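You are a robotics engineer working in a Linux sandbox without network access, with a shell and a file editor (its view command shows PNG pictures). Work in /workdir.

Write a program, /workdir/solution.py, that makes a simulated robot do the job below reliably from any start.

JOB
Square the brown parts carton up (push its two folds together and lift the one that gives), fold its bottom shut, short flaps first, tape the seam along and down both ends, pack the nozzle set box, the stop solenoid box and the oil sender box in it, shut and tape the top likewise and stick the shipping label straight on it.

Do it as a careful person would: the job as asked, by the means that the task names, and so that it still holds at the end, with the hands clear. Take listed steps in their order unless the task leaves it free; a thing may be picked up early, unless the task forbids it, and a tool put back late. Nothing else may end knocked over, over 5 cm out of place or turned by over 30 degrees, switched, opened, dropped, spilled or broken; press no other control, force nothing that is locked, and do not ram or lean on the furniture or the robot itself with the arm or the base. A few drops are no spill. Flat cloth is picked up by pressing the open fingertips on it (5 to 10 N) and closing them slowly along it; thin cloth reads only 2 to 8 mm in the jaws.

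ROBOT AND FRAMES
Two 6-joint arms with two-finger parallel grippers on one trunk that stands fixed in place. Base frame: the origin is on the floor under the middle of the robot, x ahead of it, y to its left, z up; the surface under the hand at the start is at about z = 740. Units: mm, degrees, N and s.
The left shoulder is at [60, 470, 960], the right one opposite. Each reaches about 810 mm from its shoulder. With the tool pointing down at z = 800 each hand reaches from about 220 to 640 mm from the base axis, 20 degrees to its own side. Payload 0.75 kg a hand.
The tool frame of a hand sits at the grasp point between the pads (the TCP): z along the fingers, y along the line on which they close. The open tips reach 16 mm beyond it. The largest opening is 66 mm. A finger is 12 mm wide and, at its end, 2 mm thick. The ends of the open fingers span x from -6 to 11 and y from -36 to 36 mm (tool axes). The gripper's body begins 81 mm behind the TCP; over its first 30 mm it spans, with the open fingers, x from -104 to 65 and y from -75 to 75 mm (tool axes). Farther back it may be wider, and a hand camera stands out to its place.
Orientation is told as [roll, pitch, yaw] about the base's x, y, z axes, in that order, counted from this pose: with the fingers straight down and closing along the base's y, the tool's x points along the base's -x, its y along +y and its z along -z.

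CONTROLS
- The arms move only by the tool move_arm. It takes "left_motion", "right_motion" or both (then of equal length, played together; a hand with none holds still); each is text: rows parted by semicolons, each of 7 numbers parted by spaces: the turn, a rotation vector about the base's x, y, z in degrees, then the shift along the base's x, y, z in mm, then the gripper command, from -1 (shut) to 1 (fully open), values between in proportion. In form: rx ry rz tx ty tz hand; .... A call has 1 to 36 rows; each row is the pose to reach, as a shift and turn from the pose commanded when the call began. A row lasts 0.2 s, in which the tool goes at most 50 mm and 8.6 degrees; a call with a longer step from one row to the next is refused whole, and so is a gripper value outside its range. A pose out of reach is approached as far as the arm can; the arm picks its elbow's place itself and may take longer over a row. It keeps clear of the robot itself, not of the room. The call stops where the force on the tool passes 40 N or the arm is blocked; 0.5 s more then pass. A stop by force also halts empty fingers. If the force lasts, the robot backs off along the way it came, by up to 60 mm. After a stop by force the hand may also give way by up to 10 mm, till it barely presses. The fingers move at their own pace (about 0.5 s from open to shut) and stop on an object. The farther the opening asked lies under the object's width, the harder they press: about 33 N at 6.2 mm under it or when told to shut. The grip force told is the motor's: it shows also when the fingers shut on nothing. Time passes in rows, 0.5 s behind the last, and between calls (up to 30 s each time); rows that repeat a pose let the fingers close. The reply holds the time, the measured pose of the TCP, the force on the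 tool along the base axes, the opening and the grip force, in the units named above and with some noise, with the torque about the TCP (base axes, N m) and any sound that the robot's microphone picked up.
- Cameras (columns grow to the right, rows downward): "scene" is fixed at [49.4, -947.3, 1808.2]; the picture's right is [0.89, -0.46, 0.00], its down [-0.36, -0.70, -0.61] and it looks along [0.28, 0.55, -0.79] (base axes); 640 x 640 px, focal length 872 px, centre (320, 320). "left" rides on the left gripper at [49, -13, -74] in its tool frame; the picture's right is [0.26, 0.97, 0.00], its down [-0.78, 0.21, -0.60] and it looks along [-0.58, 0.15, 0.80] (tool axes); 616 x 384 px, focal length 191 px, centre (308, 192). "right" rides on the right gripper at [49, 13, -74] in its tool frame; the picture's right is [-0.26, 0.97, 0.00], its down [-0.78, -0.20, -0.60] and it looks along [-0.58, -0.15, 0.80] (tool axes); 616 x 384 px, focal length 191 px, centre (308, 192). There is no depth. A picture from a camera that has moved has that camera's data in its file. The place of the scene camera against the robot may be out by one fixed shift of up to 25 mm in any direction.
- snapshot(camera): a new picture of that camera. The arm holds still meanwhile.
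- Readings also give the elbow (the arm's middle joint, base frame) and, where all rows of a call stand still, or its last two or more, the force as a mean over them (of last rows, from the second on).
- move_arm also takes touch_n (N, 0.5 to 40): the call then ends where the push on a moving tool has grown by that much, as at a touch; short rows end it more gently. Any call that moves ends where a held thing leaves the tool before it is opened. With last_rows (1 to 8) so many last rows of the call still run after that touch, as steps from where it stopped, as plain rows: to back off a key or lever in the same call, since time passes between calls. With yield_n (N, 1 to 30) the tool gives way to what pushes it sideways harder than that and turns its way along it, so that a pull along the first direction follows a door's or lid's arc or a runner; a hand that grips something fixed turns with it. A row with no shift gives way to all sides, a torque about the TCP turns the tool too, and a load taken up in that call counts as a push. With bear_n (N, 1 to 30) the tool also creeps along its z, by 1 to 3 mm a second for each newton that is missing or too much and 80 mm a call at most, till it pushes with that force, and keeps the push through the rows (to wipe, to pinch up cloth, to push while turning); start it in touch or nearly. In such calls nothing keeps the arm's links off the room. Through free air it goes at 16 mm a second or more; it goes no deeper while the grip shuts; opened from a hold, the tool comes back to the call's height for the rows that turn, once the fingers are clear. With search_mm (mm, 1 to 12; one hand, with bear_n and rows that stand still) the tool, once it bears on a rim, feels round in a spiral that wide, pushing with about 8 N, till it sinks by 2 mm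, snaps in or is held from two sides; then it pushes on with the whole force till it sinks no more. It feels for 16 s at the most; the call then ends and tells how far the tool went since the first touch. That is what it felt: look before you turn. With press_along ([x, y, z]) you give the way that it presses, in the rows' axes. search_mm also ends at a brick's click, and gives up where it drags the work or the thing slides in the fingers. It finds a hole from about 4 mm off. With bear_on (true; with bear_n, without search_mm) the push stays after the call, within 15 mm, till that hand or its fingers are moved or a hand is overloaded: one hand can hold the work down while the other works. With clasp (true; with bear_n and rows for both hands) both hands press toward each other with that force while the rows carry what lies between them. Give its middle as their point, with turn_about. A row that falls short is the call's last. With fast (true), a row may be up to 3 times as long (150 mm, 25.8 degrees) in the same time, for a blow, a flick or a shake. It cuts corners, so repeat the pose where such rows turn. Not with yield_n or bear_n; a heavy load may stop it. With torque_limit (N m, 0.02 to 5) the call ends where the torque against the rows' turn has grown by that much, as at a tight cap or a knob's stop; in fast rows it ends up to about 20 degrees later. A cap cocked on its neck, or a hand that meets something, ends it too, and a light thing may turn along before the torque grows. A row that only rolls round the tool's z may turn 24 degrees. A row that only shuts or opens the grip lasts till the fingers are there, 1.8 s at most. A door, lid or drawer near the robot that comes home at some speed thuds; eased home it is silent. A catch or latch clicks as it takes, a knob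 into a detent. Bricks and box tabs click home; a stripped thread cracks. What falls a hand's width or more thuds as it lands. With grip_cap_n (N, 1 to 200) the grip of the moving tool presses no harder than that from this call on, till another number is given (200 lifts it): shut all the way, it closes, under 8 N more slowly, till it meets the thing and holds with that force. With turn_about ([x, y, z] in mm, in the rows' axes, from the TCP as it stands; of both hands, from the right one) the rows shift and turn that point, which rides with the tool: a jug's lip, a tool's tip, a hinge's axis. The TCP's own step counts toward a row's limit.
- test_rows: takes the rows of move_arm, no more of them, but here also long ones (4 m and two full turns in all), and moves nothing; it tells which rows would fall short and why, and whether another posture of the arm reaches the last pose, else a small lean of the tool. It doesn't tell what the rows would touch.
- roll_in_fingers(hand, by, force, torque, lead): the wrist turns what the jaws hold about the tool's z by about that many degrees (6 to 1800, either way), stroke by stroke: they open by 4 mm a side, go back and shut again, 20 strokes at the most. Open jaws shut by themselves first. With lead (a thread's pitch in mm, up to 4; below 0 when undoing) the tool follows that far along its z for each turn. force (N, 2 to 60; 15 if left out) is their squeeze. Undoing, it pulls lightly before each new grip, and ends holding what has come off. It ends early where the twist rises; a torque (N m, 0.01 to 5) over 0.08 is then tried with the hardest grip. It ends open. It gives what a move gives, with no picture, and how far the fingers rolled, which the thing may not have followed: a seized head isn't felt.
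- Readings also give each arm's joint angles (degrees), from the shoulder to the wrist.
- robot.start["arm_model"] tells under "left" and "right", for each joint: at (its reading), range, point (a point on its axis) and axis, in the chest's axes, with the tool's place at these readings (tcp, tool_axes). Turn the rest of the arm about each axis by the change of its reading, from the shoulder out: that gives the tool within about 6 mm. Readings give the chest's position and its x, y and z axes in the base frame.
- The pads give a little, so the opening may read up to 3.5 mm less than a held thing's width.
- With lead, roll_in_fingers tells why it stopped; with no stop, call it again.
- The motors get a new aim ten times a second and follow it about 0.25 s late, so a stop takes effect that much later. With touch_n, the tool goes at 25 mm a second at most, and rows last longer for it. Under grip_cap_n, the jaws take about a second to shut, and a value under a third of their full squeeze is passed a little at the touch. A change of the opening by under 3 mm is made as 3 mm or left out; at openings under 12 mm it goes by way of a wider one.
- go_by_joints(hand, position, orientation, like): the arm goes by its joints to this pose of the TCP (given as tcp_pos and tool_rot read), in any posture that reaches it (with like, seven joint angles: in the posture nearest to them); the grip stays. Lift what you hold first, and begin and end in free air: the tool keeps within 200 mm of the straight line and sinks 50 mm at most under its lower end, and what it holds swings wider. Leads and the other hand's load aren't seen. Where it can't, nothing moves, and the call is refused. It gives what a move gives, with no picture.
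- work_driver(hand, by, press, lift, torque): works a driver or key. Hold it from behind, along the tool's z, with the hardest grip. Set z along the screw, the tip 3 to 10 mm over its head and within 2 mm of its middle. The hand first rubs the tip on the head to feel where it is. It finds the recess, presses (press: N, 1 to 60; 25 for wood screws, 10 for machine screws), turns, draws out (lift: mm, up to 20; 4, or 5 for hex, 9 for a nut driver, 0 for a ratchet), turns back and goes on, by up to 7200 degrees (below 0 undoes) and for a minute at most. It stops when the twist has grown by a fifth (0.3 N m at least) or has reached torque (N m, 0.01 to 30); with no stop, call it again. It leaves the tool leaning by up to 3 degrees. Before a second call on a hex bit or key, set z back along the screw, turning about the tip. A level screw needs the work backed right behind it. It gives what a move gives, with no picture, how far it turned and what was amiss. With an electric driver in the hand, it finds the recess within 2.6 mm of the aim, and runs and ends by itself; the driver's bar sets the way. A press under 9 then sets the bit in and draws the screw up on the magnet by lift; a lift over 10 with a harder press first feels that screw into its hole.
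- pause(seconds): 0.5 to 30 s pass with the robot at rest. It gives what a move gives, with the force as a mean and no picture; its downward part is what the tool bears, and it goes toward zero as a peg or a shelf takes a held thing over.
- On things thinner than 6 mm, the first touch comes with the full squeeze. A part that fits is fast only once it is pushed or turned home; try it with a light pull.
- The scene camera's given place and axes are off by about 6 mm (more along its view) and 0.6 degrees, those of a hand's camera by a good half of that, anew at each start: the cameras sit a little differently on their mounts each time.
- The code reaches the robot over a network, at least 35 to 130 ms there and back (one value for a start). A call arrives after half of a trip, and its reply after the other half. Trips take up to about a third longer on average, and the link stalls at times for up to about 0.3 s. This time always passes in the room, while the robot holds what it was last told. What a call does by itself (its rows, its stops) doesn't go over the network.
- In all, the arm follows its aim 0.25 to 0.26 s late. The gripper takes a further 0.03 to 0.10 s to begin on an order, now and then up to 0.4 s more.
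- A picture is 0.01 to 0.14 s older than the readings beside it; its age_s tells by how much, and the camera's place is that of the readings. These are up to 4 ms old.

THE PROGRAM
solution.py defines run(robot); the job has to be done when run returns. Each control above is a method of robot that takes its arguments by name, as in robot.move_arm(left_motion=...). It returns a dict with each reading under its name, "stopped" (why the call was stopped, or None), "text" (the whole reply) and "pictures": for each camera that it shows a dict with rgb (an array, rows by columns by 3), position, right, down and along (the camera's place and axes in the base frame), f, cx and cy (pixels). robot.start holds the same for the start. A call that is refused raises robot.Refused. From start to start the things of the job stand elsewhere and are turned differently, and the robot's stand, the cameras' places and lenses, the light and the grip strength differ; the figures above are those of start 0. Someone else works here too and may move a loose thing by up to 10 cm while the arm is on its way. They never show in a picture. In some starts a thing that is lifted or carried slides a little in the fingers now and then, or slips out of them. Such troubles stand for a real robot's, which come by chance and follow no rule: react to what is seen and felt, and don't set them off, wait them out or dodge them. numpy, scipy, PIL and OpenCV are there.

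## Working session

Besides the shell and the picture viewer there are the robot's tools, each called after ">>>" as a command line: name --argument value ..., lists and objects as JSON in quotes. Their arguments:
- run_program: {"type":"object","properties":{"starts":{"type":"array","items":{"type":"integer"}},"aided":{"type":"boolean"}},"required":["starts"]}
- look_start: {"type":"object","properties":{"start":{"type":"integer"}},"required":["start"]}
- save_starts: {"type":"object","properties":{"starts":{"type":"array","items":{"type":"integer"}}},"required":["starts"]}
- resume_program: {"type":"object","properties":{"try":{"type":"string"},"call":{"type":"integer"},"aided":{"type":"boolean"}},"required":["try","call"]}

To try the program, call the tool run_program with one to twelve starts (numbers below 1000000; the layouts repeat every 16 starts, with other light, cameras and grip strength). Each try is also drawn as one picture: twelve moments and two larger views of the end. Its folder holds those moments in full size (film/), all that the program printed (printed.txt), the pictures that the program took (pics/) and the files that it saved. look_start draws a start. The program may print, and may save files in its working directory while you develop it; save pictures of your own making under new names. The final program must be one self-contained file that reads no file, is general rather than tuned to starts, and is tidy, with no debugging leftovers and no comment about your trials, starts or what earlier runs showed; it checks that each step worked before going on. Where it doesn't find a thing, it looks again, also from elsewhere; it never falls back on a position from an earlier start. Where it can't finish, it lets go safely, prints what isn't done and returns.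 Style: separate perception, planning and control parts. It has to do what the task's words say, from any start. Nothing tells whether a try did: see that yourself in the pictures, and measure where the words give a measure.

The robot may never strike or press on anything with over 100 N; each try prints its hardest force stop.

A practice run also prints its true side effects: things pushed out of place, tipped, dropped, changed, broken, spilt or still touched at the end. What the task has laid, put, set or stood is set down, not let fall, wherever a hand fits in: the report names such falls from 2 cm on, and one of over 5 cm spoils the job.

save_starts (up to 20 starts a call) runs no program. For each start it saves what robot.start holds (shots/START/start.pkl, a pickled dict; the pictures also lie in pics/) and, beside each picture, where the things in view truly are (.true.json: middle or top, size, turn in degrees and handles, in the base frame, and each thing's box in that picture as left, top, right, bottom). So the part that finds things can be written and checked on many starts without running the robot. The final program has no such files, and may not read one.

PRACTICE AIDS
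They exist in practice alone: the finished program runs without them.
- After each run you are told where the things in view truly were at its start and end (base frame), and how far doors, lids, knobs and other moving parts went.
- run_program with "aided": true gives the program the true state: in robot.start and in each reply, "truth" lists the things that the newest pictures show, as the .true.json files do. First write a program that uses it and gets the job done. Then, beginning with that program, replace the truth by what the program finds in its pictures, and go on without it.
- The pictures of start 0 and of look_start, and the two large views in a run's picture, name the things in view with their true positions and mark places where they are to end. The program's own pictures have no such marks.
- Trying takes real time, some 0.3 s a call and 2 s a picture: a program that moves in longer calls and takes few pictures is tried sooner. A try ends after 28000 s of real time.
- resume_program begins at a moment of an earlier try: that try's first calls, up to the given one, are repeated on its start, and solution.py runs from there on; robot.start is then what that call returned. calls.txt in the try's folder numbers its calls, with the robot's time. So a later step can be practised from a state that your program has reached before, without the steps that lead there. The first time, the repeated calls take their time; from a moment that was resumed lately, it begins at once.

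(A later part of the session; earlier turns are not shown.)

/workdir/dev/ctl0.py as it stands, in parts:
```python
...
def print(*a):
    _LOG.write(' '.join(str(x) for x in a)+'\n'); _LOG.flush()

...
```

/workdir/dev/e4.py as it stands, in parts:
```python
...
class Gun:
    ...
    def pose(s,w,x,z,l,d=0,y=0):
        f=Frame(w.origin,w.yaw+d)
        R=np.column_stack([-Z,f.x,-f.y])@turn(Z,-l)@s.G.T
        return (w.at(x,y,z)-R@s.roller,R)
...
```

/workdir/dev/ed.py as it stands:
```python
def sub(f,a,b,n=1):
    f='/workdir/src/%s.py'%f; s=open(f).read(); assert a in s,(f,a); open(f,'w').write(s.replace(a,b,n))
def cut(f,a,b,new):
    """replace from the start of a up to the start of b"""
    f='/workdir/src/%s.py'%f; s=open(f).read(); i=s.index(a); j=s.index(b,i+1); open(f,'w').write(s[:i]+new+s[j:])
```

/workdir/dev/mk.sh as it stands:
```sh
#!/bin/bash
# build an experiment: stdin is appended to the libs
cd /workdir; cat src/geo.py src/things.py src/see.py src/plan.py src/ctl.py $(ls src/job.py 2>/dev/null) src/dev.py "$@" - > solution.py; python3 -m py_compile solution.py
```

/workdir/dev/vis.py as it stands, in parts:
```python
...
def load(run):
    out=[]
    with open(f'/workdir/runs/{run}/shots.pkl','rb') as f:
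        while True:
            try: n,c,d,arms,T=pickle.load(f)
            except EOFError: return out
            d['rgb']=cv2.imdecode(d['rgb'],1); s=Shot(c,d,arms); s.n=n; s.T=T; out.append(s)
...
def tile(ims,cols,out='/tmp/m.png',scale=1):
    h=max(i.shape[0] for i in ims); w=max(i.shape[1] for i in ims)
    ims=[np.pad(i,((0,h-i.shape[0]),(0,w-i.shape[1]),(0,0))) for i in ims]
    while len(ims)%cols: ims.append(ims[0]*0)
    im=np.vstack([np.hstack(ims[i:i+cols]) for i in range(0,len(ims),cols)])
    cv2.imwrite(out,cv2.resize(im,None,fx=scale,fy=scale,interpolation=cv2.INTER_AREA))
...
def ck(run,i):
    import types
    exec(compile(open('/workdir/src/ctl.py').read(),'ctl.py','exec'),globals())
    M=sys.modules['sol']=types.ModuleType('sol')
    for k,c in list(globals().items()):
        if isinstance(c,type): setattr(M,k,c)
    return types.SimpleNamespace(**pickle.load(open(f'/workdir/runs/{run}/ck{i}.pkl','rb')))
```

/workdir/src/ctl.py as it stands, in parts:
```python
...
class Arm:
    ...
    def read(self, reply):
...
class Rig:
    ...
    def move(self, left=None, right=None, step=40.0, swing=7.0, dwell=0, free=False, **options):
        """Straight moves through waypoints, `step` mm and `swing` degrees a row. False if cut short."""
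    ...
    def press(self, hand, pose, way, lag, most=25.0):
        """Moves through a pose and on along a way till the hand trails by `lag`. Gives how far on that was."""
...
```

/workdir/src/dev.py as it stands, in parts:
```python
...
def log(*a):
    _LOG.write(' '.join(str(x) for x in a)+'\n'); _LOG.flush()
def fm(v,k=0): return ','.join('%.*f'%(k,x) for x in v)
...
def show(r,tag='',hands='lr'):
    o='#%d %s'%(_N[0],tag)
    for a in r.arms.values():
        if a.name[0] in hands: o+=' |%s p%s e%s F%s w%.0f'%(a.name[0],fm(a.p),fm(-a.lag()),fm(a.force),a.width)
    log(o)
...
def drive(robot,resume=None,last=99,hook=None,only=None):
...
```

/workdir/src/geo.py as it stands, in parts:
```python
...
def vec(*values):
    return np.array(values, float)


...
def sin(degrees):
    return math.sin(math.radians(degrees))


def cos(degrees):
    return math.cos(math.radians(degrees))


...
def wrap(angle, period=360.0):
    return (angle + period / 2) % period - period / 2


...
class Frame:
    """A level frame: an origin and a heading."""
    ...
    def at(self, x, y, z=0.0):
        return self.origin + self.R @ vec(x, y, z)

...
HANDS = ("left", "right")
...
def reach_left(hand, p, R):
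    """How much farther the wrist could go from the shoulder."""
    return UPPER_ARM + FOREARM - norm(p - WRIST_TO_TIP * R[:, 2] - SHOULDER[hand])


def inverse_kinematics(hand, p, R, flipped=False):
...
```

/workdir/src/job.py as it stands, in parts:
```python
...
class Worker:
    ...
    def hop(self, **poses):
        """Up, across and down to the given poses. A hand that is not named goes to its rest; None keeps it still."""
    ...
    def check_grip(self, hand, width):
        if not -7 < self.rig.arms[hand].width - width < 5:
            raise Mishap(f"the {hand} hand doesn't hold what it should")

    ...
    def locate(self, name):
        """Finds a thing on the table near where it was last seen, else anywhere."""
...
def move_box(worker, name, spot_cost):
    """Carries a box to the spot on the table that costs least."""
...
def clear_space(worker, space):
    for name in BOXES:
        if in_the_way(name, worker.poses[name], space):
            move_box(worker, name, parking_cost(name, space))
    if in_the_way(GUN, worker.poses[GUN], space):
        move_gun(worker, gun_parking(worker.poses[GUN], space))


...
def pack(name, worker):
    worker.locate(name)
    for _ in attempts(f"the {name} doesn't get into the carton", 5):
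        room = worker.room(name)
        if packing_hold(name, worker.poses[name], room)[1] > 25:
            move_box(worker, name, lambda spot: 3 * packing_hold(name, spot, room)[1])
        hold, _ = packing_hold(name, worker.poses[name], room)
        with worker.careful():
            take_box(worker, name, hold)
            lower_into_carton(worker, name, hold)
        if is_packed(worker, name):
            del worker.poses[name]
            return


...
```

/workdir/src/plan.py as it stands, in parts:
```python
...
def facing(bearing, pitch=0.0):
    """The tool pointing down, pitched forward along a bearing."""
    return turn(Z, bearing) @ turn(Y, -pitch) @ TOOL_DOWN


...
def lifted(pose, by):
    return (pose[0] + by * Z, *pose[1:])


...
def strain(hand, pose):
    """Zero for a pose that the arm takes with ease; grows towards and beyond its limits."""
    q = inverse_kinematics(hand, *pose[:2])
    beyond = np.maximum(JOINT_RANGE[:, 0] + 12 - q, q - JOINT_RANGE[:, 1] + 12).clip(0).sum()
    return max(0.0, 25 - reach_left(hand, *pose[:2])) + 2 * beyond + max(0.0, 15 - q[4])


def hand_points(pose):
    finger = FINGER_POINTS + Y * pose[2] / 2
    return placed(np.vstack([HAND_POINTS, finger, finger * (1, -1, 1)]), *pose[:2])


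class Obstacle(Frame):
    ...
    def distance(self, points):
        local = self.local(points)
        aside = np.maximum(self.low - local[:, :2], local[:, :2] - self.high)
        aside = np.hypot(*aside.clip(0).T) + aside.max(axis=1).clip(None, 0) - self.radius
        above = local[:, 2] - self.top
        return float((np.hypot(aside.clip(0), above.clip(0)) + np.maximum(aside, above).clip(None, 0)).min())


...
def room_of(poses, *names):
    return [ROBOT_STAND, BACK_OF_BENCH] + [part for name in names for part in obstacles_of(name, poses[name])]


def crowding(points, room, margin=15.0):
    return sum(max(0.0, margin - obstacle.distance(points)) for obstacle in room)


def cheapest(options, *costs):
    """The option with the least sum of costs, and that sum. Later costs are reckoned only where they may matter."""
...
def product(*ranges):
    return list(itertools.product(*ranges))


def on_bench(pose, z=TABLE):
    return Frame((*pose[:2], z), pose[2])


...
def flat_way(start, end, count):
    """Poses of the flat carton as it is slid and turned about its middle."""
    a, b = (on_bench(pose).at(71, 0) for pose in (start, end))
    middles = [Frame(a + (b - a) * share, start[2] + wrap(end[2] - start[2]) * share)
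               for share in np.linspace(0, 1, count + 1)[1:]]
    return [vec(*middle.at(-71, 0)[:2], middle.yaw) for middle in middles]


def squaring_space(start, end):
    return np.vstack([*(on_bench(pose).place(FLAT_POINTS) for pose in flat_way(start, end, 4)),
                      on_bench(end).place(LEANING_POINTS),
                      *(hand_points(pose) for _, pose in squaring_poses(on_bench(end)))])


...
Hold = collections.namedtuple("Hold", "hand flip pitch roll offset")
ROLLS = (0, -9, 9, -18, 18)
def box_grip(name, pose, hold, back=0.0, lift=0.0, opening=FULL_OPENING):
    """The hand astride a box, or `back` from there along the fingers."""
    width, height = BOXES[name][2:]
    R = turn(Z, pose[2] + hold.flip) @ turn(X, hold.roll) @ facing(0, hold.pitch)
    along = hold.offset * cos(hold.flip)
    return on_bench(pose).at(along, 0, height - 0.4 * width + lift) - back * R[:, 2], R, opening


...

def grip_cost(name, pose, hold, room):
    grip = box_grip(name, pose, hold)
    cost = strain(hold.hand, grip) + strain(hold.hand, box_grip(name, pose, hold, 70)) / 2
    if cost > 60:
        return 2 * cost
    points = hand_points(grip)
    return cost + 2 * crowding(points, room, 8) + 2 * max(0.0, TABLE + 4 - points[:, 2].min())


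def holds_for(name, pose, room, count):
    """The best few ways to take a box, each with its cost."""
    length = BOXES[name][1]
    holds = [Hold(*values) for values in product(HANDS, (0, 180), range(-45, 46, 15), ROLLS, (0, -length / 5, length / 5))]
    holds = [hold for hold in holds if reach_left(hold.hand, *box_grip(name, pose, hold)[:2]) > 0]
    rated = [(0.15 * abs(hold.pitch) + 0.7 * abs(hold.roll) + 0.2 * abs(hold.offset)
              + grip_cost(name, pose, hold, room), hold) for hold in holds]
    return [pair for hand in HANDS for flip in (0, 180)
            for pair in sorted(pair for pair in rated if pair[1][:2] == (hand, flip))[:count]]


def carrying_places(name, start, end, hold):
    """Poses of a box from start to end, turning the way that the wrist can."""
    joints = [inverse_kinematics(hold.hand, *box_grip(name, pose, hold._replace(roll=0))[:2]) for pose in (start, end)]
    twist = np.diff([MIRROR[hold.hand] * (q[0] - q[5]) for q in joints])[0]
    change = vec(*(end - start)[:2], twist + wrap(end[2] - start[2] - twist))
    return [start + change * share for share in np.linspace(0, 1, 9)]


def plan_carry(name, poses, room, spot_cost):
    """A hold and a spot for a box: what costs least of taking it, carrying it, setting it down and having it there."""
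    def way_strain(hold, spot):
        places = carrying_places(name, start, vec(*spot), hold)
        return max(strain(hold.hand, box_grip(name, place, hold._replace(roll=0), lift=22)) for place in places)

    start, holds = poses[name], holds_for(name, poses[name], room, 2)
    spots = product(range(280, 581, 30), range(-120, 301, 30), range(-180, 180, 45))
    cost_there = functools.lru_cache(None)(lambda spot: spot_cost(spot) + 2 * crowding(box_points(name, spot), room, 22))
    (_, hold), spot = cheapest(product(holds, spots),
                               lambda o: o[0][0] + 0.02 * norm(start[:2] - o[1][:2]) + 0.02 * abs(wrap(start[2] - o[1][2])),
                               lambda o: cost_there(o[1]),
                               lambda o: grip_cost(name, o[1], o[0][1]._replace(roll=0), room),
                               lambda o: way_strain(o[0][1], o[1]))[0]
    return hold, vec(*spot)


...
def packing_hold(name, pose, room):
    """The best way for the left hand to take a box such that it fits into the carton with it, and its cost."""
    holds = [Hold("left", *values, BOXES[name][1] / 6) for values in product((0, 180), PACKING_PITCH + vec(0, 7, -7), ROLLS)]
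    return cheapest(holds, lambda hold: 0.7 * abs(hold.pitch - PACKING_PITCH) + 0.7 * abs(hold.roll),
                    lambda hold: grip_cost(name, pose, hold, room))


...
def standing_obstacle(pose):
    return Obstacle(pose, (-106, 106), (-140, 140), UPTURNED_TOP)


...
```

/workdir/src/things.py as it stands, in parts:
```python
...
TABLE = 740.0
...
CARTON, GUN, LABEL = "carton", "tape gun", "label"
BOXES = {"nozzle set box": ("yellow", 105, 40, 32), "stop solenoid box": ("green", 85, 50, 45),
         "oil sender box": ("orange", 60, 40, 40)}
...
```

```bash
cd /workdir; python3 dev/sum.py 108 -b
```

```text
--- 0 ck17 @522 t=866.5 END [0]IKWARN#0 left [ 56.  43.  25.  -0. 112.  56.] 4; [1]MISHAP#62 the left hand doesn't hold what it should < take_box:1778 check_grip:1649; [6]STOP#241 None ["right OOR: row 12 (row 12: the arm can't take that pose from this posture; short by 5.0 mm and; [7]IKWARN#254 right [ 49.  52.  26.  -1. 103. -22.] 5; [11]#369 is_packed oil True nozz(-61,7,-82)y-6t0 stop(59,-3,-74)y5t0 oil (-7,-7,-80)y0t1; [12]STOP#374 r11 (right hand): the held thing left the tool; the comm []; [15]# T-3,29,0 y2 t0;
--- 1 ck11 @316 t=491.9 pack [7]IKWARN#216 right [ 50.  51.  26.   0. 103. -20.] 5; [11]MISHAP#328 a hand has run into something < move_box:1803 take_box:1774; [11]MISHAP#344 a hand has run into something < take_box:1773 settle:1525; [11]MISHAP#360 a hand has run into something < take_box:1773 settle:1525; [11]MISHAP#376 a hand has run into something < take_box:1773 settle:1525; [11]MISHAP#393 a hand has run into something < move_box:1803 take_box:1774; [11]UNFINISHED the oil sender box can't be moved;
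--- 2 ck17 @471 t=780.8 END [6]STOP#192 None ["right OOR: row 11 (row 11: the arm can't take that pose from this posture; short by 4.0 mm and; [6]STOP#193 None ["right OOR: row 1 (row 1: the arm can't take that pose from this posture; short by 15.0 mm and ; [7]IKWARN#205 right [ 48.  51.  26.   1. 104. -18.] 5; [9]STOP#221 None ["left OOR: row 16 (row 16: the arm would meet the robot's body; short by 4.0 mm and 1.0 degrees; [11]#312 is_packed oil True nozz(-55,5,-82)y0t0 stop(59,3,-74)y0t0 oil (-3,0,-80)y0t0; [12]STOP#317 r11 (left hand): the held thing left the tool; the comma []; [15]# T0,30,0 y-5 t0;
--- 4 ck1 @20 t=12.2 square_carton [1]UNFINISHED the flat carton doesn't slide to its place;
--- 5 ck17 @567 t=1002.2 END [1]MISHAP#64 the fold doesn't give < square_carton:1936 crack_open:1899; [6]STOP#217 None ["right OOR: row 12 (row 12: the arm can't take that pose from this posture; short by 3.0 mm and; [7]IKWARN#230 right [ 50.  52.  25.  -1. 102. -16.] 5; [10]MISHAP#287 the left hand doesn't hold what it should < take_box:1778 check_grip:1649; [10]MISHAP#303 the left hand doesn't hold what it should < take_box:1778 check_grip:1649; [10]MISHAP#319 the left hand doesn't hold what it should < take_box:1778 check_grip:1649; [10]MISHAP#338 the left hand doesn't hold what it should < take_box:1778 check_grip:1649; [11]#414 is_packed oil True nozz(-60,11,-82)y-3t0 stop(60,-1,-74)y0t0 oil (-5,-4,-80)y0t0; [15]# T3,38,0 y-0 t0;
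--- 10 ck1 @20 t=12.9 square_carton [1]MISHAP#62 a finger has landed on the oil sender box < move_box:1803 take_box:1776; [1]MISHAP#63 a hand has run into something < careful:1674 let_go:1666; [1]MISHAP#78 a finger has landed on the oil sender box < move_box:1803 take_box:1776; [1]MISHAP#94 a finger has landed on the oil sender box < move_box:1803 take_box:1776; [1]MISHAP#109 a finger has landed on the oil sender box < move_box:1803 take_box:1776; [1]MISHAP#126 a finger has landed on the oil sender box < move_box:1803 take_box:1776; [1]UNFINISHED the oil sender box can't be moved;
```

```bash
cd /workdir; python3 dev/sum.py 108 4 | cut -c1-1300; python3 dev/sum.py 108 0 -k 1-1 | cut -c1-900; python3 dev/sum.py 108 5 -k 10-10 | cut -c1-1300;  python3 dev/sum.py 108 1 -k 11-11 | cut -c1-700; python3 dev/sum.py 108 10 -k 0-1 | cut -c1-900; grep -h "OOR\|out of reach" runs/108_start2/log.txt | cut -c1-330
```

```text
--- 4 ck1 @20 t=12.2 square_carton 
[0@0] # car 403,-170,12 err -6,-1,-0 | tap 494,-456,349 err -4,-0,1 | lab 576,226,10 err -7,1,-0 | noz 397,92,170 err -7,0,0 | sto 451,175,10 err -7,0,-0 | oil 354,334,140 err -7,1,-0 | 362,-68,-20 336,-10,-20; 
[1@20] #27 take_box nozzle l/0/0/0/0 w39; #49 locate carton 353,-177,10 err -56,-8,-2; #63 locate carton 330,-180,7 err -7,-2,-0; #77 locate carton 321,-177,3 err -6,-1,0; #91 locate carton 309,-167,-6 err -6,-1,0; #105 locate carton 342,-131,-39 err -5,-3,0; #119 locate carton 377,-113,-73 err -6,-3,1; #133 locate carton 401,-111,-89 err -5,-1,0; UNFINISHED the flat carton doesn't slide to its place;
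--- 0 ck17 @522 t=866.5 END 
[1@20] #27 take_box nozzle l/180/0/0/0 w40; #43 take_box stop l/0/0/0/0 w50; MISHAP#62 the left hand doesn't hold what it should < take_box:1778 check_grip:1649; #71 locate oil 376,247,157 err 3,1,-0; #78 take_box oil l/180/0/0/0 w39; #100 locate carton 388,-170,-74 err 4,3,0; #121 see_tube 394,-181,-72,88 T390,-186,22 b0 f0 l0 r0 w88;
--- 5 ck17 @567 t=1002.2 END 
[10@273] #277 locate stop 617,77,79 err 2,1,1; MISHAP#287 the left hand doesn't hold what it should < take_box:1778 check_grip:1649; #296 locate stop 615,77,82 err 2,0,1; MISHAP#303 the left hand doesn't hold what it should < take_box:1778 check_grip:1649; #312 locate stop 615,78,83 err 3,1,0; MISHAP#319 the left hand doesn't hold what it should < take_box:1778 check_grip:1649; #328 locate stop 608,79,87 err 2,0,1; MISHAP#338 the left hand doesn't hold what it should < take_box:1778 check_grip:1649; #347 locate stop 605,80,88 err 2,1,-0; #355 take_box stop l/0/-15/-18/17 w55; #370 take_box stop l/0/-10/0/14 w50; #384 329,-15,-18,1,2,-60,-61 T327,-17,-18 b-62 f-62 l0 r-0 w90; #387 is_packed stop True nozz(-58,11,-82)y-4t0 stop(56,-1,-74)y0t0;
--- 1 ck11 @316 t=491.9 pack 
[11@316] #320 locate oil 553,81,21 err 9,-5,-0; MISHAP#328 a hand has run into something < move_box:1803 take_box:1774; #337 locate oil 552,81,200 err 8,-5,-1; MISHAP#344 a hand has run into something < take_box:1773 settle:1525; #353 locate oil 552,81,200 err 8,-5,-1; MISHAP#360 a hand has run into something < take_box:1773 settle:1525; #369 locate oil 552,81,200 err 8,-5,-1; MISHAP#376 a hand has run into something < take_box:1773 settle:1525; #385 locate oil 553,81,200 err 9,-5,-1; MISHAP#393 a hand has run into something < move_box:1803 take_box:1774; #402 locate oil 552,81,200 err 8,-5,-1; UNFINISHED the oil sender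 box can't be moved;
--- 10 ck1 @20 t=12.9 square_carton 
[0@0] # car 415,-199,-91 err 0,-1,-0 | tap 428,-538,-2 err -1,-2,0 | lab 489,114,34 err 1,1,0 | noz 314,138,122 err 0,2,0 | sto 366,10,154 err 0,1,-1 | oil 565,-2,101 err 1,-0,-0 | 362,-68,-20 336,-10,-20; 
[1@20] #27 take_box nozzle l/180/0/0/0 w40; #45 take_box stop l/180/0/0/0 w50; MISHAP#62 a finger has landed on the oil sender box < move_box:1803 take_box:1776; MISHAP#63 a hand has run into something < careful:1674 let_go:1666; #70 locate oil 557,-1,113 err 2,0,-1; MISHAP#78 a finger has landed on the oil sender box < move_box:1803 take_box:1776; #87 locate oil 557,-1,113 err 2,-0,-1; MISHAP#94 a finger has landed on the oil sender box < move_box:1803 take_box:1776; #103 locate oil 557,-1,113 err 2,-0,-1; MISHAP#109 a finger has landed on the oil sender box < move_box:1803 take_box:1776; #118 locate oil 557,-1,114 err 2,-0,-0; MISHAP#126 a finger has landed on the oil sender box < move_box:1803 take_box:1776; #135 locate oil 556,-1,113 err 1,-0,-1; UNFINISHED the oil sender box can't be moved;
  STOP#192 None ["right hand out of reach, approached as far as the arm can: row 11 (row 11: the arm can't take that pose from this posture; short by 4.0 mm and 4.0 degrees)"]
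  STOP#193 None ["right hand out of reach, approached as far as the arm can: row 1 (row 1: the arm can't take that pose from this posture; short by 15.0 mm and 4.0 degrees)"]
  STOP#221 None ["left hand out of reach, approached as far as the arm can: row 16 (row 16: the arm would meet the robot's body; short by 4.0 mm and 1.0 degrees)"]
```

```bash
cd /workdir; head -c 500 dev/lay.json; echo; sed -n 1,200p dev/fake.py | cut -c1-190
```

```text
{"0": {"carton": [366.0, -256.0, -79.0], "nozzle set box": [282.0, 13.0, -82.0], "stop solenoid box": [376.0, 9.0, -95.0], "oil sender box": [370.0, 155.0, -25.0], "shipping label": [541.0, 13.0, -116.0], "blue tape gun": [451.0, -584.0, -2.0]}, "1": {"carton": [470.0, -94.0, -68.0], "nozzle set box": [361.0, 281.0, -170.0], "stop solenoid box": [346.0, 110.0, -40.0], "oil sender box": [544.0, 86.0, -159.0], "shipping label": [517.0, 198.0, -91.0], "label feeder": [550.0, 197.0, -91.0], "blue ta
"""Kinematic dry run of solution.py with perception stubbed: catches crashes and poses out of range."""
import sys,os,json,tempfile,numpy as np
os.chdir(tempfile.mkdtemp())
src=open('/workdir/solution.py').read(); G={'__name__':'solx'}; exec(compile(src,'solution.py','exec'),G); globals().update({k:v for k,v in G.items() if not k.startswith('__')})
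LAY=json.load(open('/workdir/dev/lay.json'))
def lay(k):
    L=LAY[str(k)]; return {CARTON:vec(*L['carton']),GUN:vec(*L['blue tape gun']),LABEL:vec(*L['shipping label'])+(0,0,90),**{n:vec(*L[n]) for n in BOXES}}
class Fake:
    class Refused(Exception): pass
    def __init__(s):
        s.c={'left':(vec(354,17,1027),TOOL_DOWN),'right':(vec(435,-392,988),TOOL_DOWN)}; s.w={'left':66,'right':66}; s.t=0; s.q={h:inverse_kinematics(h,s.c[h][0]+16*s.c[h][1][:,2],s.c[h][1])
    def rep(s):
        r={'stopped':None,'text':'','t':round(s.t),'pictures':{}}
        for h in HANDS:
            q=s.a[h]; p,R=forward_kinematics(h,q)
            r.update({h+'_tcp_pos':p-16*R[:,2],h+'_tool_rot':Rotation.from_matrix(R@TOOL_DOWN).as_euler('xyz',degrees=True),h+'_ft_force':[0,0,0],h+'_gripper_width':s.w[h],h+'_joint angles':
        return r
    def move_arm(s,left_motion=None,right_motion=None,**o):
        for h,m in (('left',left_motion),('right',right_motion)):
            if not m: continue
            rows=np.array([[float(x) for x in r.split()] for r in m.split(';')]); p0,R0=s.c[h]; assert len(rows)<=36
            for r in rows:
                s.c[h]=p0+r[3:6],from_rotvec(r[:3])@R0; s.q[h]=nearest_joints(h,s.c[h][0]+16*s.c[h][1][:,2],s.c[h][1],s.q[h])
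                sag,tr=joint_give(s.q[h]); s.a[h]=np.clip(s.a[h],s.q[h]+sag-tr,s.q[h]+sag+tr)
            s.w[h]=(rows[-1,6]+1)*33
        s.t+=0.2*len(rows)+.5; return s.rep()
    def pause(s,seconds): return s.rep()
exec(open('/workdir/dev/stubs.py').read())
for k in [int(a) for a in sys.argv[1:]] or range(16):
    LAYOUT=k; G['_LOG']=open('log.txt','w'); G['_N'][0]=0; drive(Fake())
    L=open('log.txt').read().split('\n'); bad=[]; ck=''
    for l in L:
        if l.startswith('=='): ck=l.split()[1]
        elif l.strip() and not l.startswith('#'): bad.append(ck+':'+re.sub(r' +',' ',l.strip()).replace('IKWARN',''))
    print(k,[l for l in L if l.startswith('==')][-1],'takes %d'%sum('take_box' in l for l in L),[l.split()[2] for l in L if 'label_hold' in l],*bad[:6],*['%s %s %d'%(*k,d) for k,d in ST.get(
```

```bash
cd /workdir; cat > /tmp/h.py <<'EOF'
exec(open('/workdir/dev/vis.py').read())
LAY=json.load(open('/workdir/dev/lay.json'))
def lay(k):
    L=LAY[str(k)]; return {CARTON:vec(*L['carton']),GUN:vec(*L['blue tape gun']),LABEL:vec(*L['shipping label'])+(0,0,90),**{n:vec(*L[n]) for n in BOXES}}
print([ (k,int(lay(k)[CARTON][2])) for k in range(16)])
for k in range(16):
    P=lay(k)
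    for name in BOXES:
        room=room_of(P,*[n for n in P if n!=name]); L=BOXES[name][1]; out=[]
        for tw in ((0,),(0,-14,14,-27,27)):
            best={}
            for t in tw:
                for h in [Hold(*v) for v in product(HANDS,(0+t,180+t),range(-45,46,15),ROLLS,(0,-L/5,L/5))]:
                    g=box_grip(name,P[name],h)
                    if reach_left(h.hand,*g[:2])<5: continue
                    base=0.15*abs(h.pitch)+0.7*abs(h.roll)+0.2*abs(h.offset)+0.5*abs(t)+strain(h.hand,g)
                    if base>best.get(h.hand,(1e9,))[0]: continue
                    pts=hand_points(g); d=min(o.distance(pts) for o in room); tb=pts[:,2].min()-TABLE
                    c=base+6*max(0,10-d)+3*max(0,4-tb)
                    if c<best.get(h.hand,(1e9,))[0]: best[h.hand]=(c,'%s/%d/%d/%d/%d s%d d%d'%(h.hand[0],*h[1:],strain(h.hand,g),d))
            if min(v[0] for v in best.values())<12 and len(tw)==1: break
            out.append(' '.join('%d:%s'%v for v in best.values()))
        if out: print(k,name[:4],P[name],' || '.join(out))
EOF
python3 /tmp/h.py
```

```text
[(0, -79), (1, -68), (2, -94), (3, -67), (4, 12), (5, -88), (6, -105), (7, -110), (8, -68), (9, -71), (10, -91), (11, -96), (12, -68), (13, -20), (14, -71), (15, -85)]
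5 stop [ 615.   76. -102.] 49:l/0/15/18/-17 s31 d11 || 31:l/27/30/18/0 s1 d12
8 stop [544.  20. -85.] 18:l/0/15/18/-17 s0 d11 24:r/0/-30/18/17 s4 d23 || 18:l/207/-30/0/0 s0 d10 22:r/-27/-45/0/0 s2 d10
10 oil  [564.  -2. 101.] 56:l/0/-15/-18/12 s39 d12 31:r/0/30/-18/-12 s11 d43 || 56:l/0/-15/-18/12 s39 d12 28:r/-27/45/-9/0 s1 d22
```

```bash
cd /workdir; grep -A1 "STOP#3[24]" runs/108_start1/log.txt | cut -c1-150 | head -6; python3 - <<'EOF'
exec(open('dev/vis.py').read())
w=ck('108_start1',11); name='oil sender box'
room=room_of(w.poses,GUN,LABEL)+[standing_obstacle(w.standing)]
print(w.poses[name],w.poses[LABEL],w.standing,packing_hold(name,w.poses[name],room))
hold,spot=plan_carry(name,w.poses,room,lambda spot:3*packing_hold(name,spot,room)[1]); print(hold,spot)
for back in (0,35,85):
    g=box_grip(name,w.poses[name],hold,back); print(back,strain(hold.hand,g),[round(o.distance(hand_points(g))) for o in room],inverse_kinematics(hold.hand,*g[:2]))
S=load('108_start1'); sh=[s for s in S if 322<s.n<328]
tile([s.data['rgb'][:,:,::-1][:384] if s.camera!='scene' else cv2.resize(s.data['rgb'][100:292,250:558,::-1],None,fx=2,fy=2) for s in sh],2)
EOF
```

```text
[551.1  83.1  19.9] [523.9 195.4  -1.8] [333.3 -10.6 -21.1   0.7  -0.1 -62.1 -60.4] (Hold(hand='left', flip=0, pitch=np.float64(-3.0), roll=-18, offset=10.0), np.float64(68.05196958006967))
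Hold(hand='left', flip=0, pitch=0, roll=-18, offset=0) [400. 210.   0.]
0 0.1071224160084654 [287, 29, 553, 514, 600, -8, 13, -2] [34.7 58.1 51.1 12.4 56.6 49.1]
35 0.0 [288, 32, 568, 530, 615, -2, 20, -1] [34.  52.7 55.  12.3 58.2 48.8]
85 0.0 [296, 37, 588, 551, 637, 15, 31, 25] [33.1 46.1 58.3 12.2 61.6 48.5]
```

View /tmp/m.png

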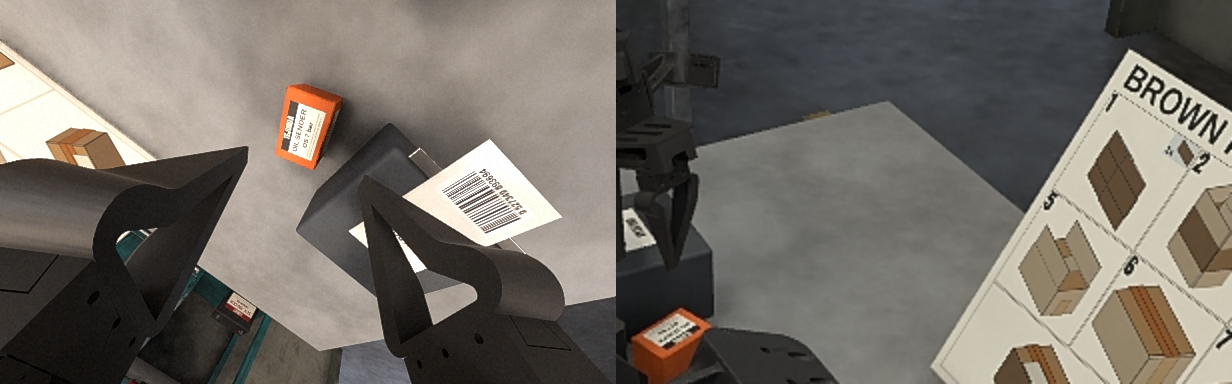

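```bash
cd /workdir; python3 - <<'EOF'
exec(open('/workdir/dev/ed.py').read())
sub('plan','''    return max(0.0, 25 - reach_left(hand, *pose[:2])) + 2 * beyond + max(0.0, 15 - q[4])''','''    reach = reach_left(hand, *pose[:2])
    return max(0.0, 25 - reach, 25 - 3 * reach) + 2 * beyond + max(0.0, 15 - q[4])''')
cut('plan','def grip_cost(','def carrying_places','''def grip_cost(name, pose, hold, room):
    grip, before = (box_grip(name, pose, hold, back) for back in (0, 50))
    cost = strain(hold.hand, grip) + strain(hold.hand, before) / 2
    if cost > 90:
        return 4 * cost
    points = np.vstack([hand_points(grip), hand_points(before)])
    return cost + 7 * crowding(points, room, 10) + 3 * max(0.0, TABLE + 4 - points[:, 2].min())


def holds_for(name, pose, room):
    """For each hand and each way round, the best hold on a box, with its cost."""
    def skew(hold):
        twist = abs(wrap(hold.flip, 180))
        span = width / (cos(twist) * cos(hold.roll)) + 12 * sin(twist)
        return 0.15 * abs(hold.pitch) + 0.7 * abs(hold.roll) + 0.2 * abs(hold.offset) + 0.5 * twist + 4 * max(0.0, span - 55)

    length, width = BOXES[name][1:3]
    leans = product((0, -14, 14, -27, 27), range(-45, 46, 15), ROLLS, (0, -length / 5, length / 5))
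    return [cheapest([Hold(hand, flip + twist, *rest) for twist, *rest in leans], skew,
                     lambda hold: grip_cost(name, pose, hold, room)) for hand, flip in product(HANDS, (0, 180))]


''')
sub('plan','holds_for(name, poses[name], room, 2)','holds_for(name, poses[name], room)')
sub('plan','''    (_, hold), spot = cheapest(product(holds, spots),
                               lambda o: o[0][0] + 0.02''','''    (hold, _), spot = cheapest(product(holds, spots),
                               lambda o: o[0][1] + 0.02''')
sub('plan','''grip_cost(name, o[1], o[0][1]._replace(roll=0), room),
                               lambda o: way_strain(o[0][1], o[1]))[0]''','''grip_cost(name, o[1], o[0][0]._replace(roll=0), room),
                               lambda o: way_strain(o[0][0], o[1]))[0]''')
sub('plan','''    along = hold.offset * cos(hold.flip)
''','''    along = hold.offset * np.sign(cos(hold.flip))
''')
sub('job','''self.rig.arms[hand].width - width < 5:''','''self.rig.arms[hand].width - width < 11:''')
sub('job','''        if packing_hold(name, worker.poses[name], room)[1] > 25:
            move_box(worker, name, lambda spot: 3 * packing_hold(name, spot, room)[1])
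''','''        for bearable in (25, 45):
            if packing_hold(name, worker.poses[name], room)[1] > bearable:
                move_box(worker, name, lambda spot: 3 * packing_hold(name, spot, room)[1])
''')
EOF
grep -n "def wrap" -A3 src/geo.py; cat dev/stubs.py | cut -c1-210; dev/mk.sh <<'EOF'
def test(w):
    rig=w.rig; start=w.poses[CARTON]
    clear_space(w,squaring_space(start,vec(400,-110,-90)))
    for u,rel,F,d in ((103,90,5,-40),(103,90,11,-40),(103,0,5,40),(103,0,11,-40),(71,0,11,40),(103,90,11,-40),(103,0,11,40)):
        start=w.poses[CARTON]; mid=on_bench(start).at(71,0); end=vec(*Frame(mid,start[2]+d).at(-71,0)[:2],start[2]+d)
        way=[(on_bench(p).at(u,0,10),facing(p[2]+rel),66) for p in (start,*flat_way(start,end,6))]
        w.hop(right=lifted(way[0],12))
        depth=rig.press('right',way[0],-Z,F); show(rig,'pressed %d'%depth,'r')
        rig.move(right=[lifted(p,-depth) for p in way],step=15,swing=4,dwell=2); show(rig,'turned','r')
        rig.move(right=(w.right.p+15*Z,w.right.R),step=10,free=True)
        p=w.locate(CARTON); log('RESULT',u,rel,F,d,'got %.0f'%(p[2]-start[2]),fm(on_bench(p).at(71,0)-mid))
def run(robot): drive(robot,resume=('108_start4',1),only=[test])
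EOF
```

```text
45:def wrap(angle, period=360.0):
46-    return (angle + period / 2) % period - period / 2
47-
48-
def _survey(w):
    w.poses=lay(LAYOUT); w.taping_place,w.packing_place=taping_place(w.poses),packing_place(w.poses)
STEPS[0]=('survey',_survey)
Worker.pictures=lambda s,*c:[]
Worker.check_grip=lambda *a:None
Worker.glance=lambda s,n,*h:s.poses[n]
def _loc(s,n): s.hop(**side_views(vec(*s.poses[n][:2],TABLE))); return s.poses[n]
Worker.locate=_loc
def _see(s,place=None,flaps=None):
    s.hop(**side_views(vec(*s.standing[:2],s.top-50)))
    s.standing=vec(*(s.standing[:3] if place is None else place),*(s.standing[3:] if flaps is None else flaps)); return s.standing[3:]
Worker.see_carton=_see
G['find_tube']=lambda p,g:g[-1]
G['find_standing_carton']=lambda p,t,g:g[0]
G['find_held_gun']=lambda p:np.zeros(6)
G['find_tipped_carton']=lambda p,g:g
G['find_held_label']=G['find_stuck_label']=lambda p,place,*a:place
_n=[0]
def _tape(p,m): _n[0]+=1; return _n[0]%2==0
G['tape_is_whole']=_tape
G['shows_through']=lambda *a:True
# collision check of free travel
from scipy.spatial import cKDTree
_W0=Worker.__init__; ST={}
def _init(s,r): _W0(s,r); ST.clear(); ST.update(w=s,free=0,seen=set())
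Worker.__init__=_init
def _free(f):
    def g(*a,**k):
        ST['free']+=1
        try: return f(*a,**k)
        finally: ST['free']-=1
    return g
Rig.travel=_free(Rig.travel); Worker.view=_free(Worker.view)
GUNP=filled([s for _,s in held_gun_model(np.zeros(6))])
_fol=Rig.follow
def _follow(s,paths,free,**o):
    w=ST['w']; held=getattr(w.put_down,'func',None); gun=held is not None and 'gun' in held.__name__
    room={'stand':[ROBOT_STAND],'back':[BACK_OF_BENCH]}
    if ST['free']:
        for n,p in w.poses.items():
            if n!=CARTON and not (n==GUN and gun): room[n[:4]]=obstacles_of(n,p)
        if w.tipped is not None and w.top>900: room['tipped']=[Obstacle(w.tipped,(-122,53),(-74,74),948)]
        elif w.standing is not None:
            f=w.standing[3:]; up=max(0,FLAP*max(cos(a) for a in f)); out=max(0,-FLAP*sin(min(f[2:])))
            room['carton']=[Obstacle(w.standing,(-104,104),(-74-out,74+out),w.top+up)]
        elif w.tube is not None: room['tube']=[Obstacle(w.tube,(-104,104),(-122,122),886)]
    elif LABEL in w.poses: room['feeder']=obstacles_of(LABEL,w.poses[LABEL])[:1]
    n=len(next(iter(paths.values())))
    for i in sorted({*range(0,n,2),n-1}):
        P={}
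        for h,a in s.arms.items():
            pose=paths[h][i] if h in paths else (*a.goal,a.opening)
            S=arm_solids(h,*pose); P[h]=np.vstack([hand_points(pose),filled(S[3:4])]+([placed(GUNP,*pose[:2])] if gun and h=='right' else []))
        hits=[(h[0]+'-'+k,min(ob.distance(P[h]) for ob in obs)) for h in paths for k,obs in room.items()]
        hits.append(('arms',cKDTree(P['left']).query(P['right'],distance_upper_bound=30)[0].min()-6))
        for k,d in hits:
            if d<(8 if ST['free'] else 3):
                fn=[f.name for f in traceback.extract_stack() if f.name in G and f.name not in ('g','drive','_press','<module>')][-1]
                key=(k,fn); ST.setdefault('hit',{}); ST['hit'][key]=min(d,ST['hit'].get(key,99))
    return _fol(s,paths,free,**o)
Rig.follow=_follow
```

>>> resume_program --try "108_start4" --call 20 --aided true

```text
start 4: the program ran to its end; ended at 126 s after 70 calls; force stops 0; side effects: none; picture: runs/109_start4/film.png
truly, at the start (base frame, mm): nozzle set box middle [404.0, 92.0, 756.0], turned 170.0 degrees; brown parts carton inside top [418.0, -213.0, 813.0], turned 12.0 degrees; stop solenoid box middle [458.0, 175.0, 762.0], turned 10.0 degrees; oil sender box middle [361.0, 333.0, 760.0], turned -40.0 degrees; shipping label middle [583.0, 225.0, 815.0], turned -80.0 degrees; brown parts carton left bottom flap middle [397.0, -256.0, 748.0], turned to 0.0 degrees (shut 90.0, open 0.0); brown parts carton front bottom flap middle [427.0, -253.0, 742.0], turned to 0.0 degrees (shut 90.0, open 0.0); brown parts carton left wall middle [380.0, -175.0, 748.0], turned to 2.0 degrees (shut 90.0, open 0.0); brown parts carton back bottom flap middle [564.0, -225.0, 751.0], turned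 to 0.0 degrees (shut 90.0, open 0.0); brown parts carton back wall middle [546.0, -140.0, 751.0], turned to 178.0 degrees (shut 90.0, open 0.0); brown parts carton left top flap middle [363.0, -94.0, 748.0], turned to 0.0 degrees (shut 90.0, open 0.0); brown parts carton front top flap middle [392.0, -84.0, 742.0], turned to 0.0 degrees (shut 90.0, open 0.0); blue tape gun middle [498.0, -456.0, 769.0], turned -12.0 degrees; brown parts carton back top flap middle [528.0, -56.0, 751.0], turned to 0.0 degrees (shut 90.0, open 0.0); brown parts carton right top flap middle [559.0, -53.0, 744.0], turned to -0.0 degrees (shut 90.0, open 0.0); label feeder middle [615.0, 231.0, 777.0], turned -80.0 degrees
truly, at the end (base frame, mm): brown parts carton middle [415.0, -183.0, 742.0], turned 33.0 degrees; nozzle set box middle [404.0, 92.0, 756.0], turned 170.0 degrees; brown parts carton inside top [439.0, -220.0, 813.0], turned 33.0 degrees; stop solenoid box middle [458.0, 175.0, 762.0], turned 10.0 degrees; oil sender box middle [361.0, 333.0, 760.0], turned -40.0 degrees; shipping label middle [583.0, 225.0, 815.0], turned -80.0 degrees; brown parts carton left bottom flap middle [434.0, -269.0, 748.0], turned to 0.0 degrees (shut 90.0, open 0.0); brown parts carton front top flap middle [368.0, -110.0, 742.0], turned to 0.1 degrees (shut 90.0, open 0.0); brown parts carton left top flap middle [345.0, -130.0, 748.0], turned to 0.0 degrees (shut 90.0, open 0.0); brown parts carton back top flap middle [485.0, -35.0, 751.0], turned to 0.0 degrees (shut 90.0, open 0.0); brown parts carton left wall middle [389.0, -199.0, 748.0], turned to 2.0 degrees (shut 90.0, open 0.0); brown parts carton front bottom flap middle [461.0, -256.0, 742.0], turned to 0.1 degrees (shut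 90.0, open 0.0); blue tape gun middle [498.0, -456.0, 769.0], turned -12.0 degrees; brown parts carton right top flap middle [513.0, -22.0, 744.0], turned to 0.0 degrees (shut 90.0, open 0.0); brown parts carton back wall middle [532.0, -107.0, 751.0], turned to 178.0 degrees (shut 90.0, open 0.0); brown parts carton back bottom flap middle [579.0, -180.0, 751.0], turned to 0.0 degrees (shut 90.0, open 0.0)
truly, parts that move: brown parts carton left bottom flap turns from 90 (shut) to 0 (open) degrees: 0 at the start, 0 to 0 on the way, 0 at the end; brown parts carton front bottom flap turns from 90 (shut) to 0 (open) degrees: 0 at the start, 0 to 0.1 on the way, 0.1 at the end; brown parts carton left wall turns from 90 (shut) to 0 (open) degrees: 2 at the start, 2 to 2 on the way, 2 at the end; brown parts carton back bottom flap turns from 90 (shut) to 0 (open) degrees: 0 at the start, 0 to 0 on the way, 0 at the end; brown parts carton back wall turns from 90 (shut) to 0 (open) degrees: 178 at the start, 178 to 178 on the way, 178 at the end; brown parts carton left top flap turns from 90 (shut) to 0 (open) degrees: 0 at the start, 0 to 0 on the way, 0 at the end; brown parts carton front top flap turns from 90 (shut) to 0 (open) degrees: 0 at the start, 0 to 0.1 on the way, 0.1 at the end; brown parts carton back top flap turns from 90 (shut) to 0 (open) degrees: 0 at the start, 0 to 0 on the way, 0 at the end
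```

```bash
cd /workdir; grep -v "locate\|glance" runs/109_start4/log.txt | cut -c1-150
```

```text
== ck1 @20 t=12.3 test
#23 pressed 5 |r p504,-148,753 e1,1,8 F-4,-2,20 w66
#24 turned |r p507,-172,754 e6,-2,9 F9,6,2 w66
RESULT 103 90 5 -40 got -0 3,1,0
#33 press r lag11 depth11 F23
#33 pressed 11 |r p510,-148,754 e3,1,15 F-2,-4,23 w66
#34 turned |r p513,-169,755 e9,1,16 F10,5,4 w66
RESULT 103 90 11 -40 got -1 3,4,0
#43 pressed 5 |r p512,-144,753 e1,1,8 F-10,-7,14 w66
#44 turned |r p506,-124,755 e7,2,10 F7,4,3 w66
RESULT 103 0 5 40 got 11 -9,3,0
#53 press r lag11 depth11 F19
#53 pressed 11 |r p504,-134,754 e4,2,15 F-9,-9,19 w66
#54 turned |r p510,-154,755 e9,5,16 F10,6,5 w66
RESULT 103 0 11 -40 got -8 -8,-2,0
#63 press r lag11 depth11 F18
#63 pressed 11 |r p467,-147,754 e5,3,15 F-10,-8,18 w66
#64 turned |r p472,-139,754 e10,11,15 F-1,0,10 w66
RESULT 71 0 11 40 got 5 4,-0,0
#73 press r lag11 depth11 F23
#73 pressed 11 |r p498,-139,753 e1,2,14 F-9,-6,23 w66
#74 turned |r p506,-161,755 e10,2,16 F9,5,8 w66
RESULT 103 90 11 -40 got -1 4,2,0
#83 press r lag11 depth11 F19
#83 pressed 11 |r p503,-138,753 e2,2,14 F-7,-4,19 w66
#84 turned |r p497,-119,755 e9,3,16 F11,7,5 w66
RESULT 103 0 11 40 got 16 -1,1,0
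== ck2 @90 t=125.9 END
```

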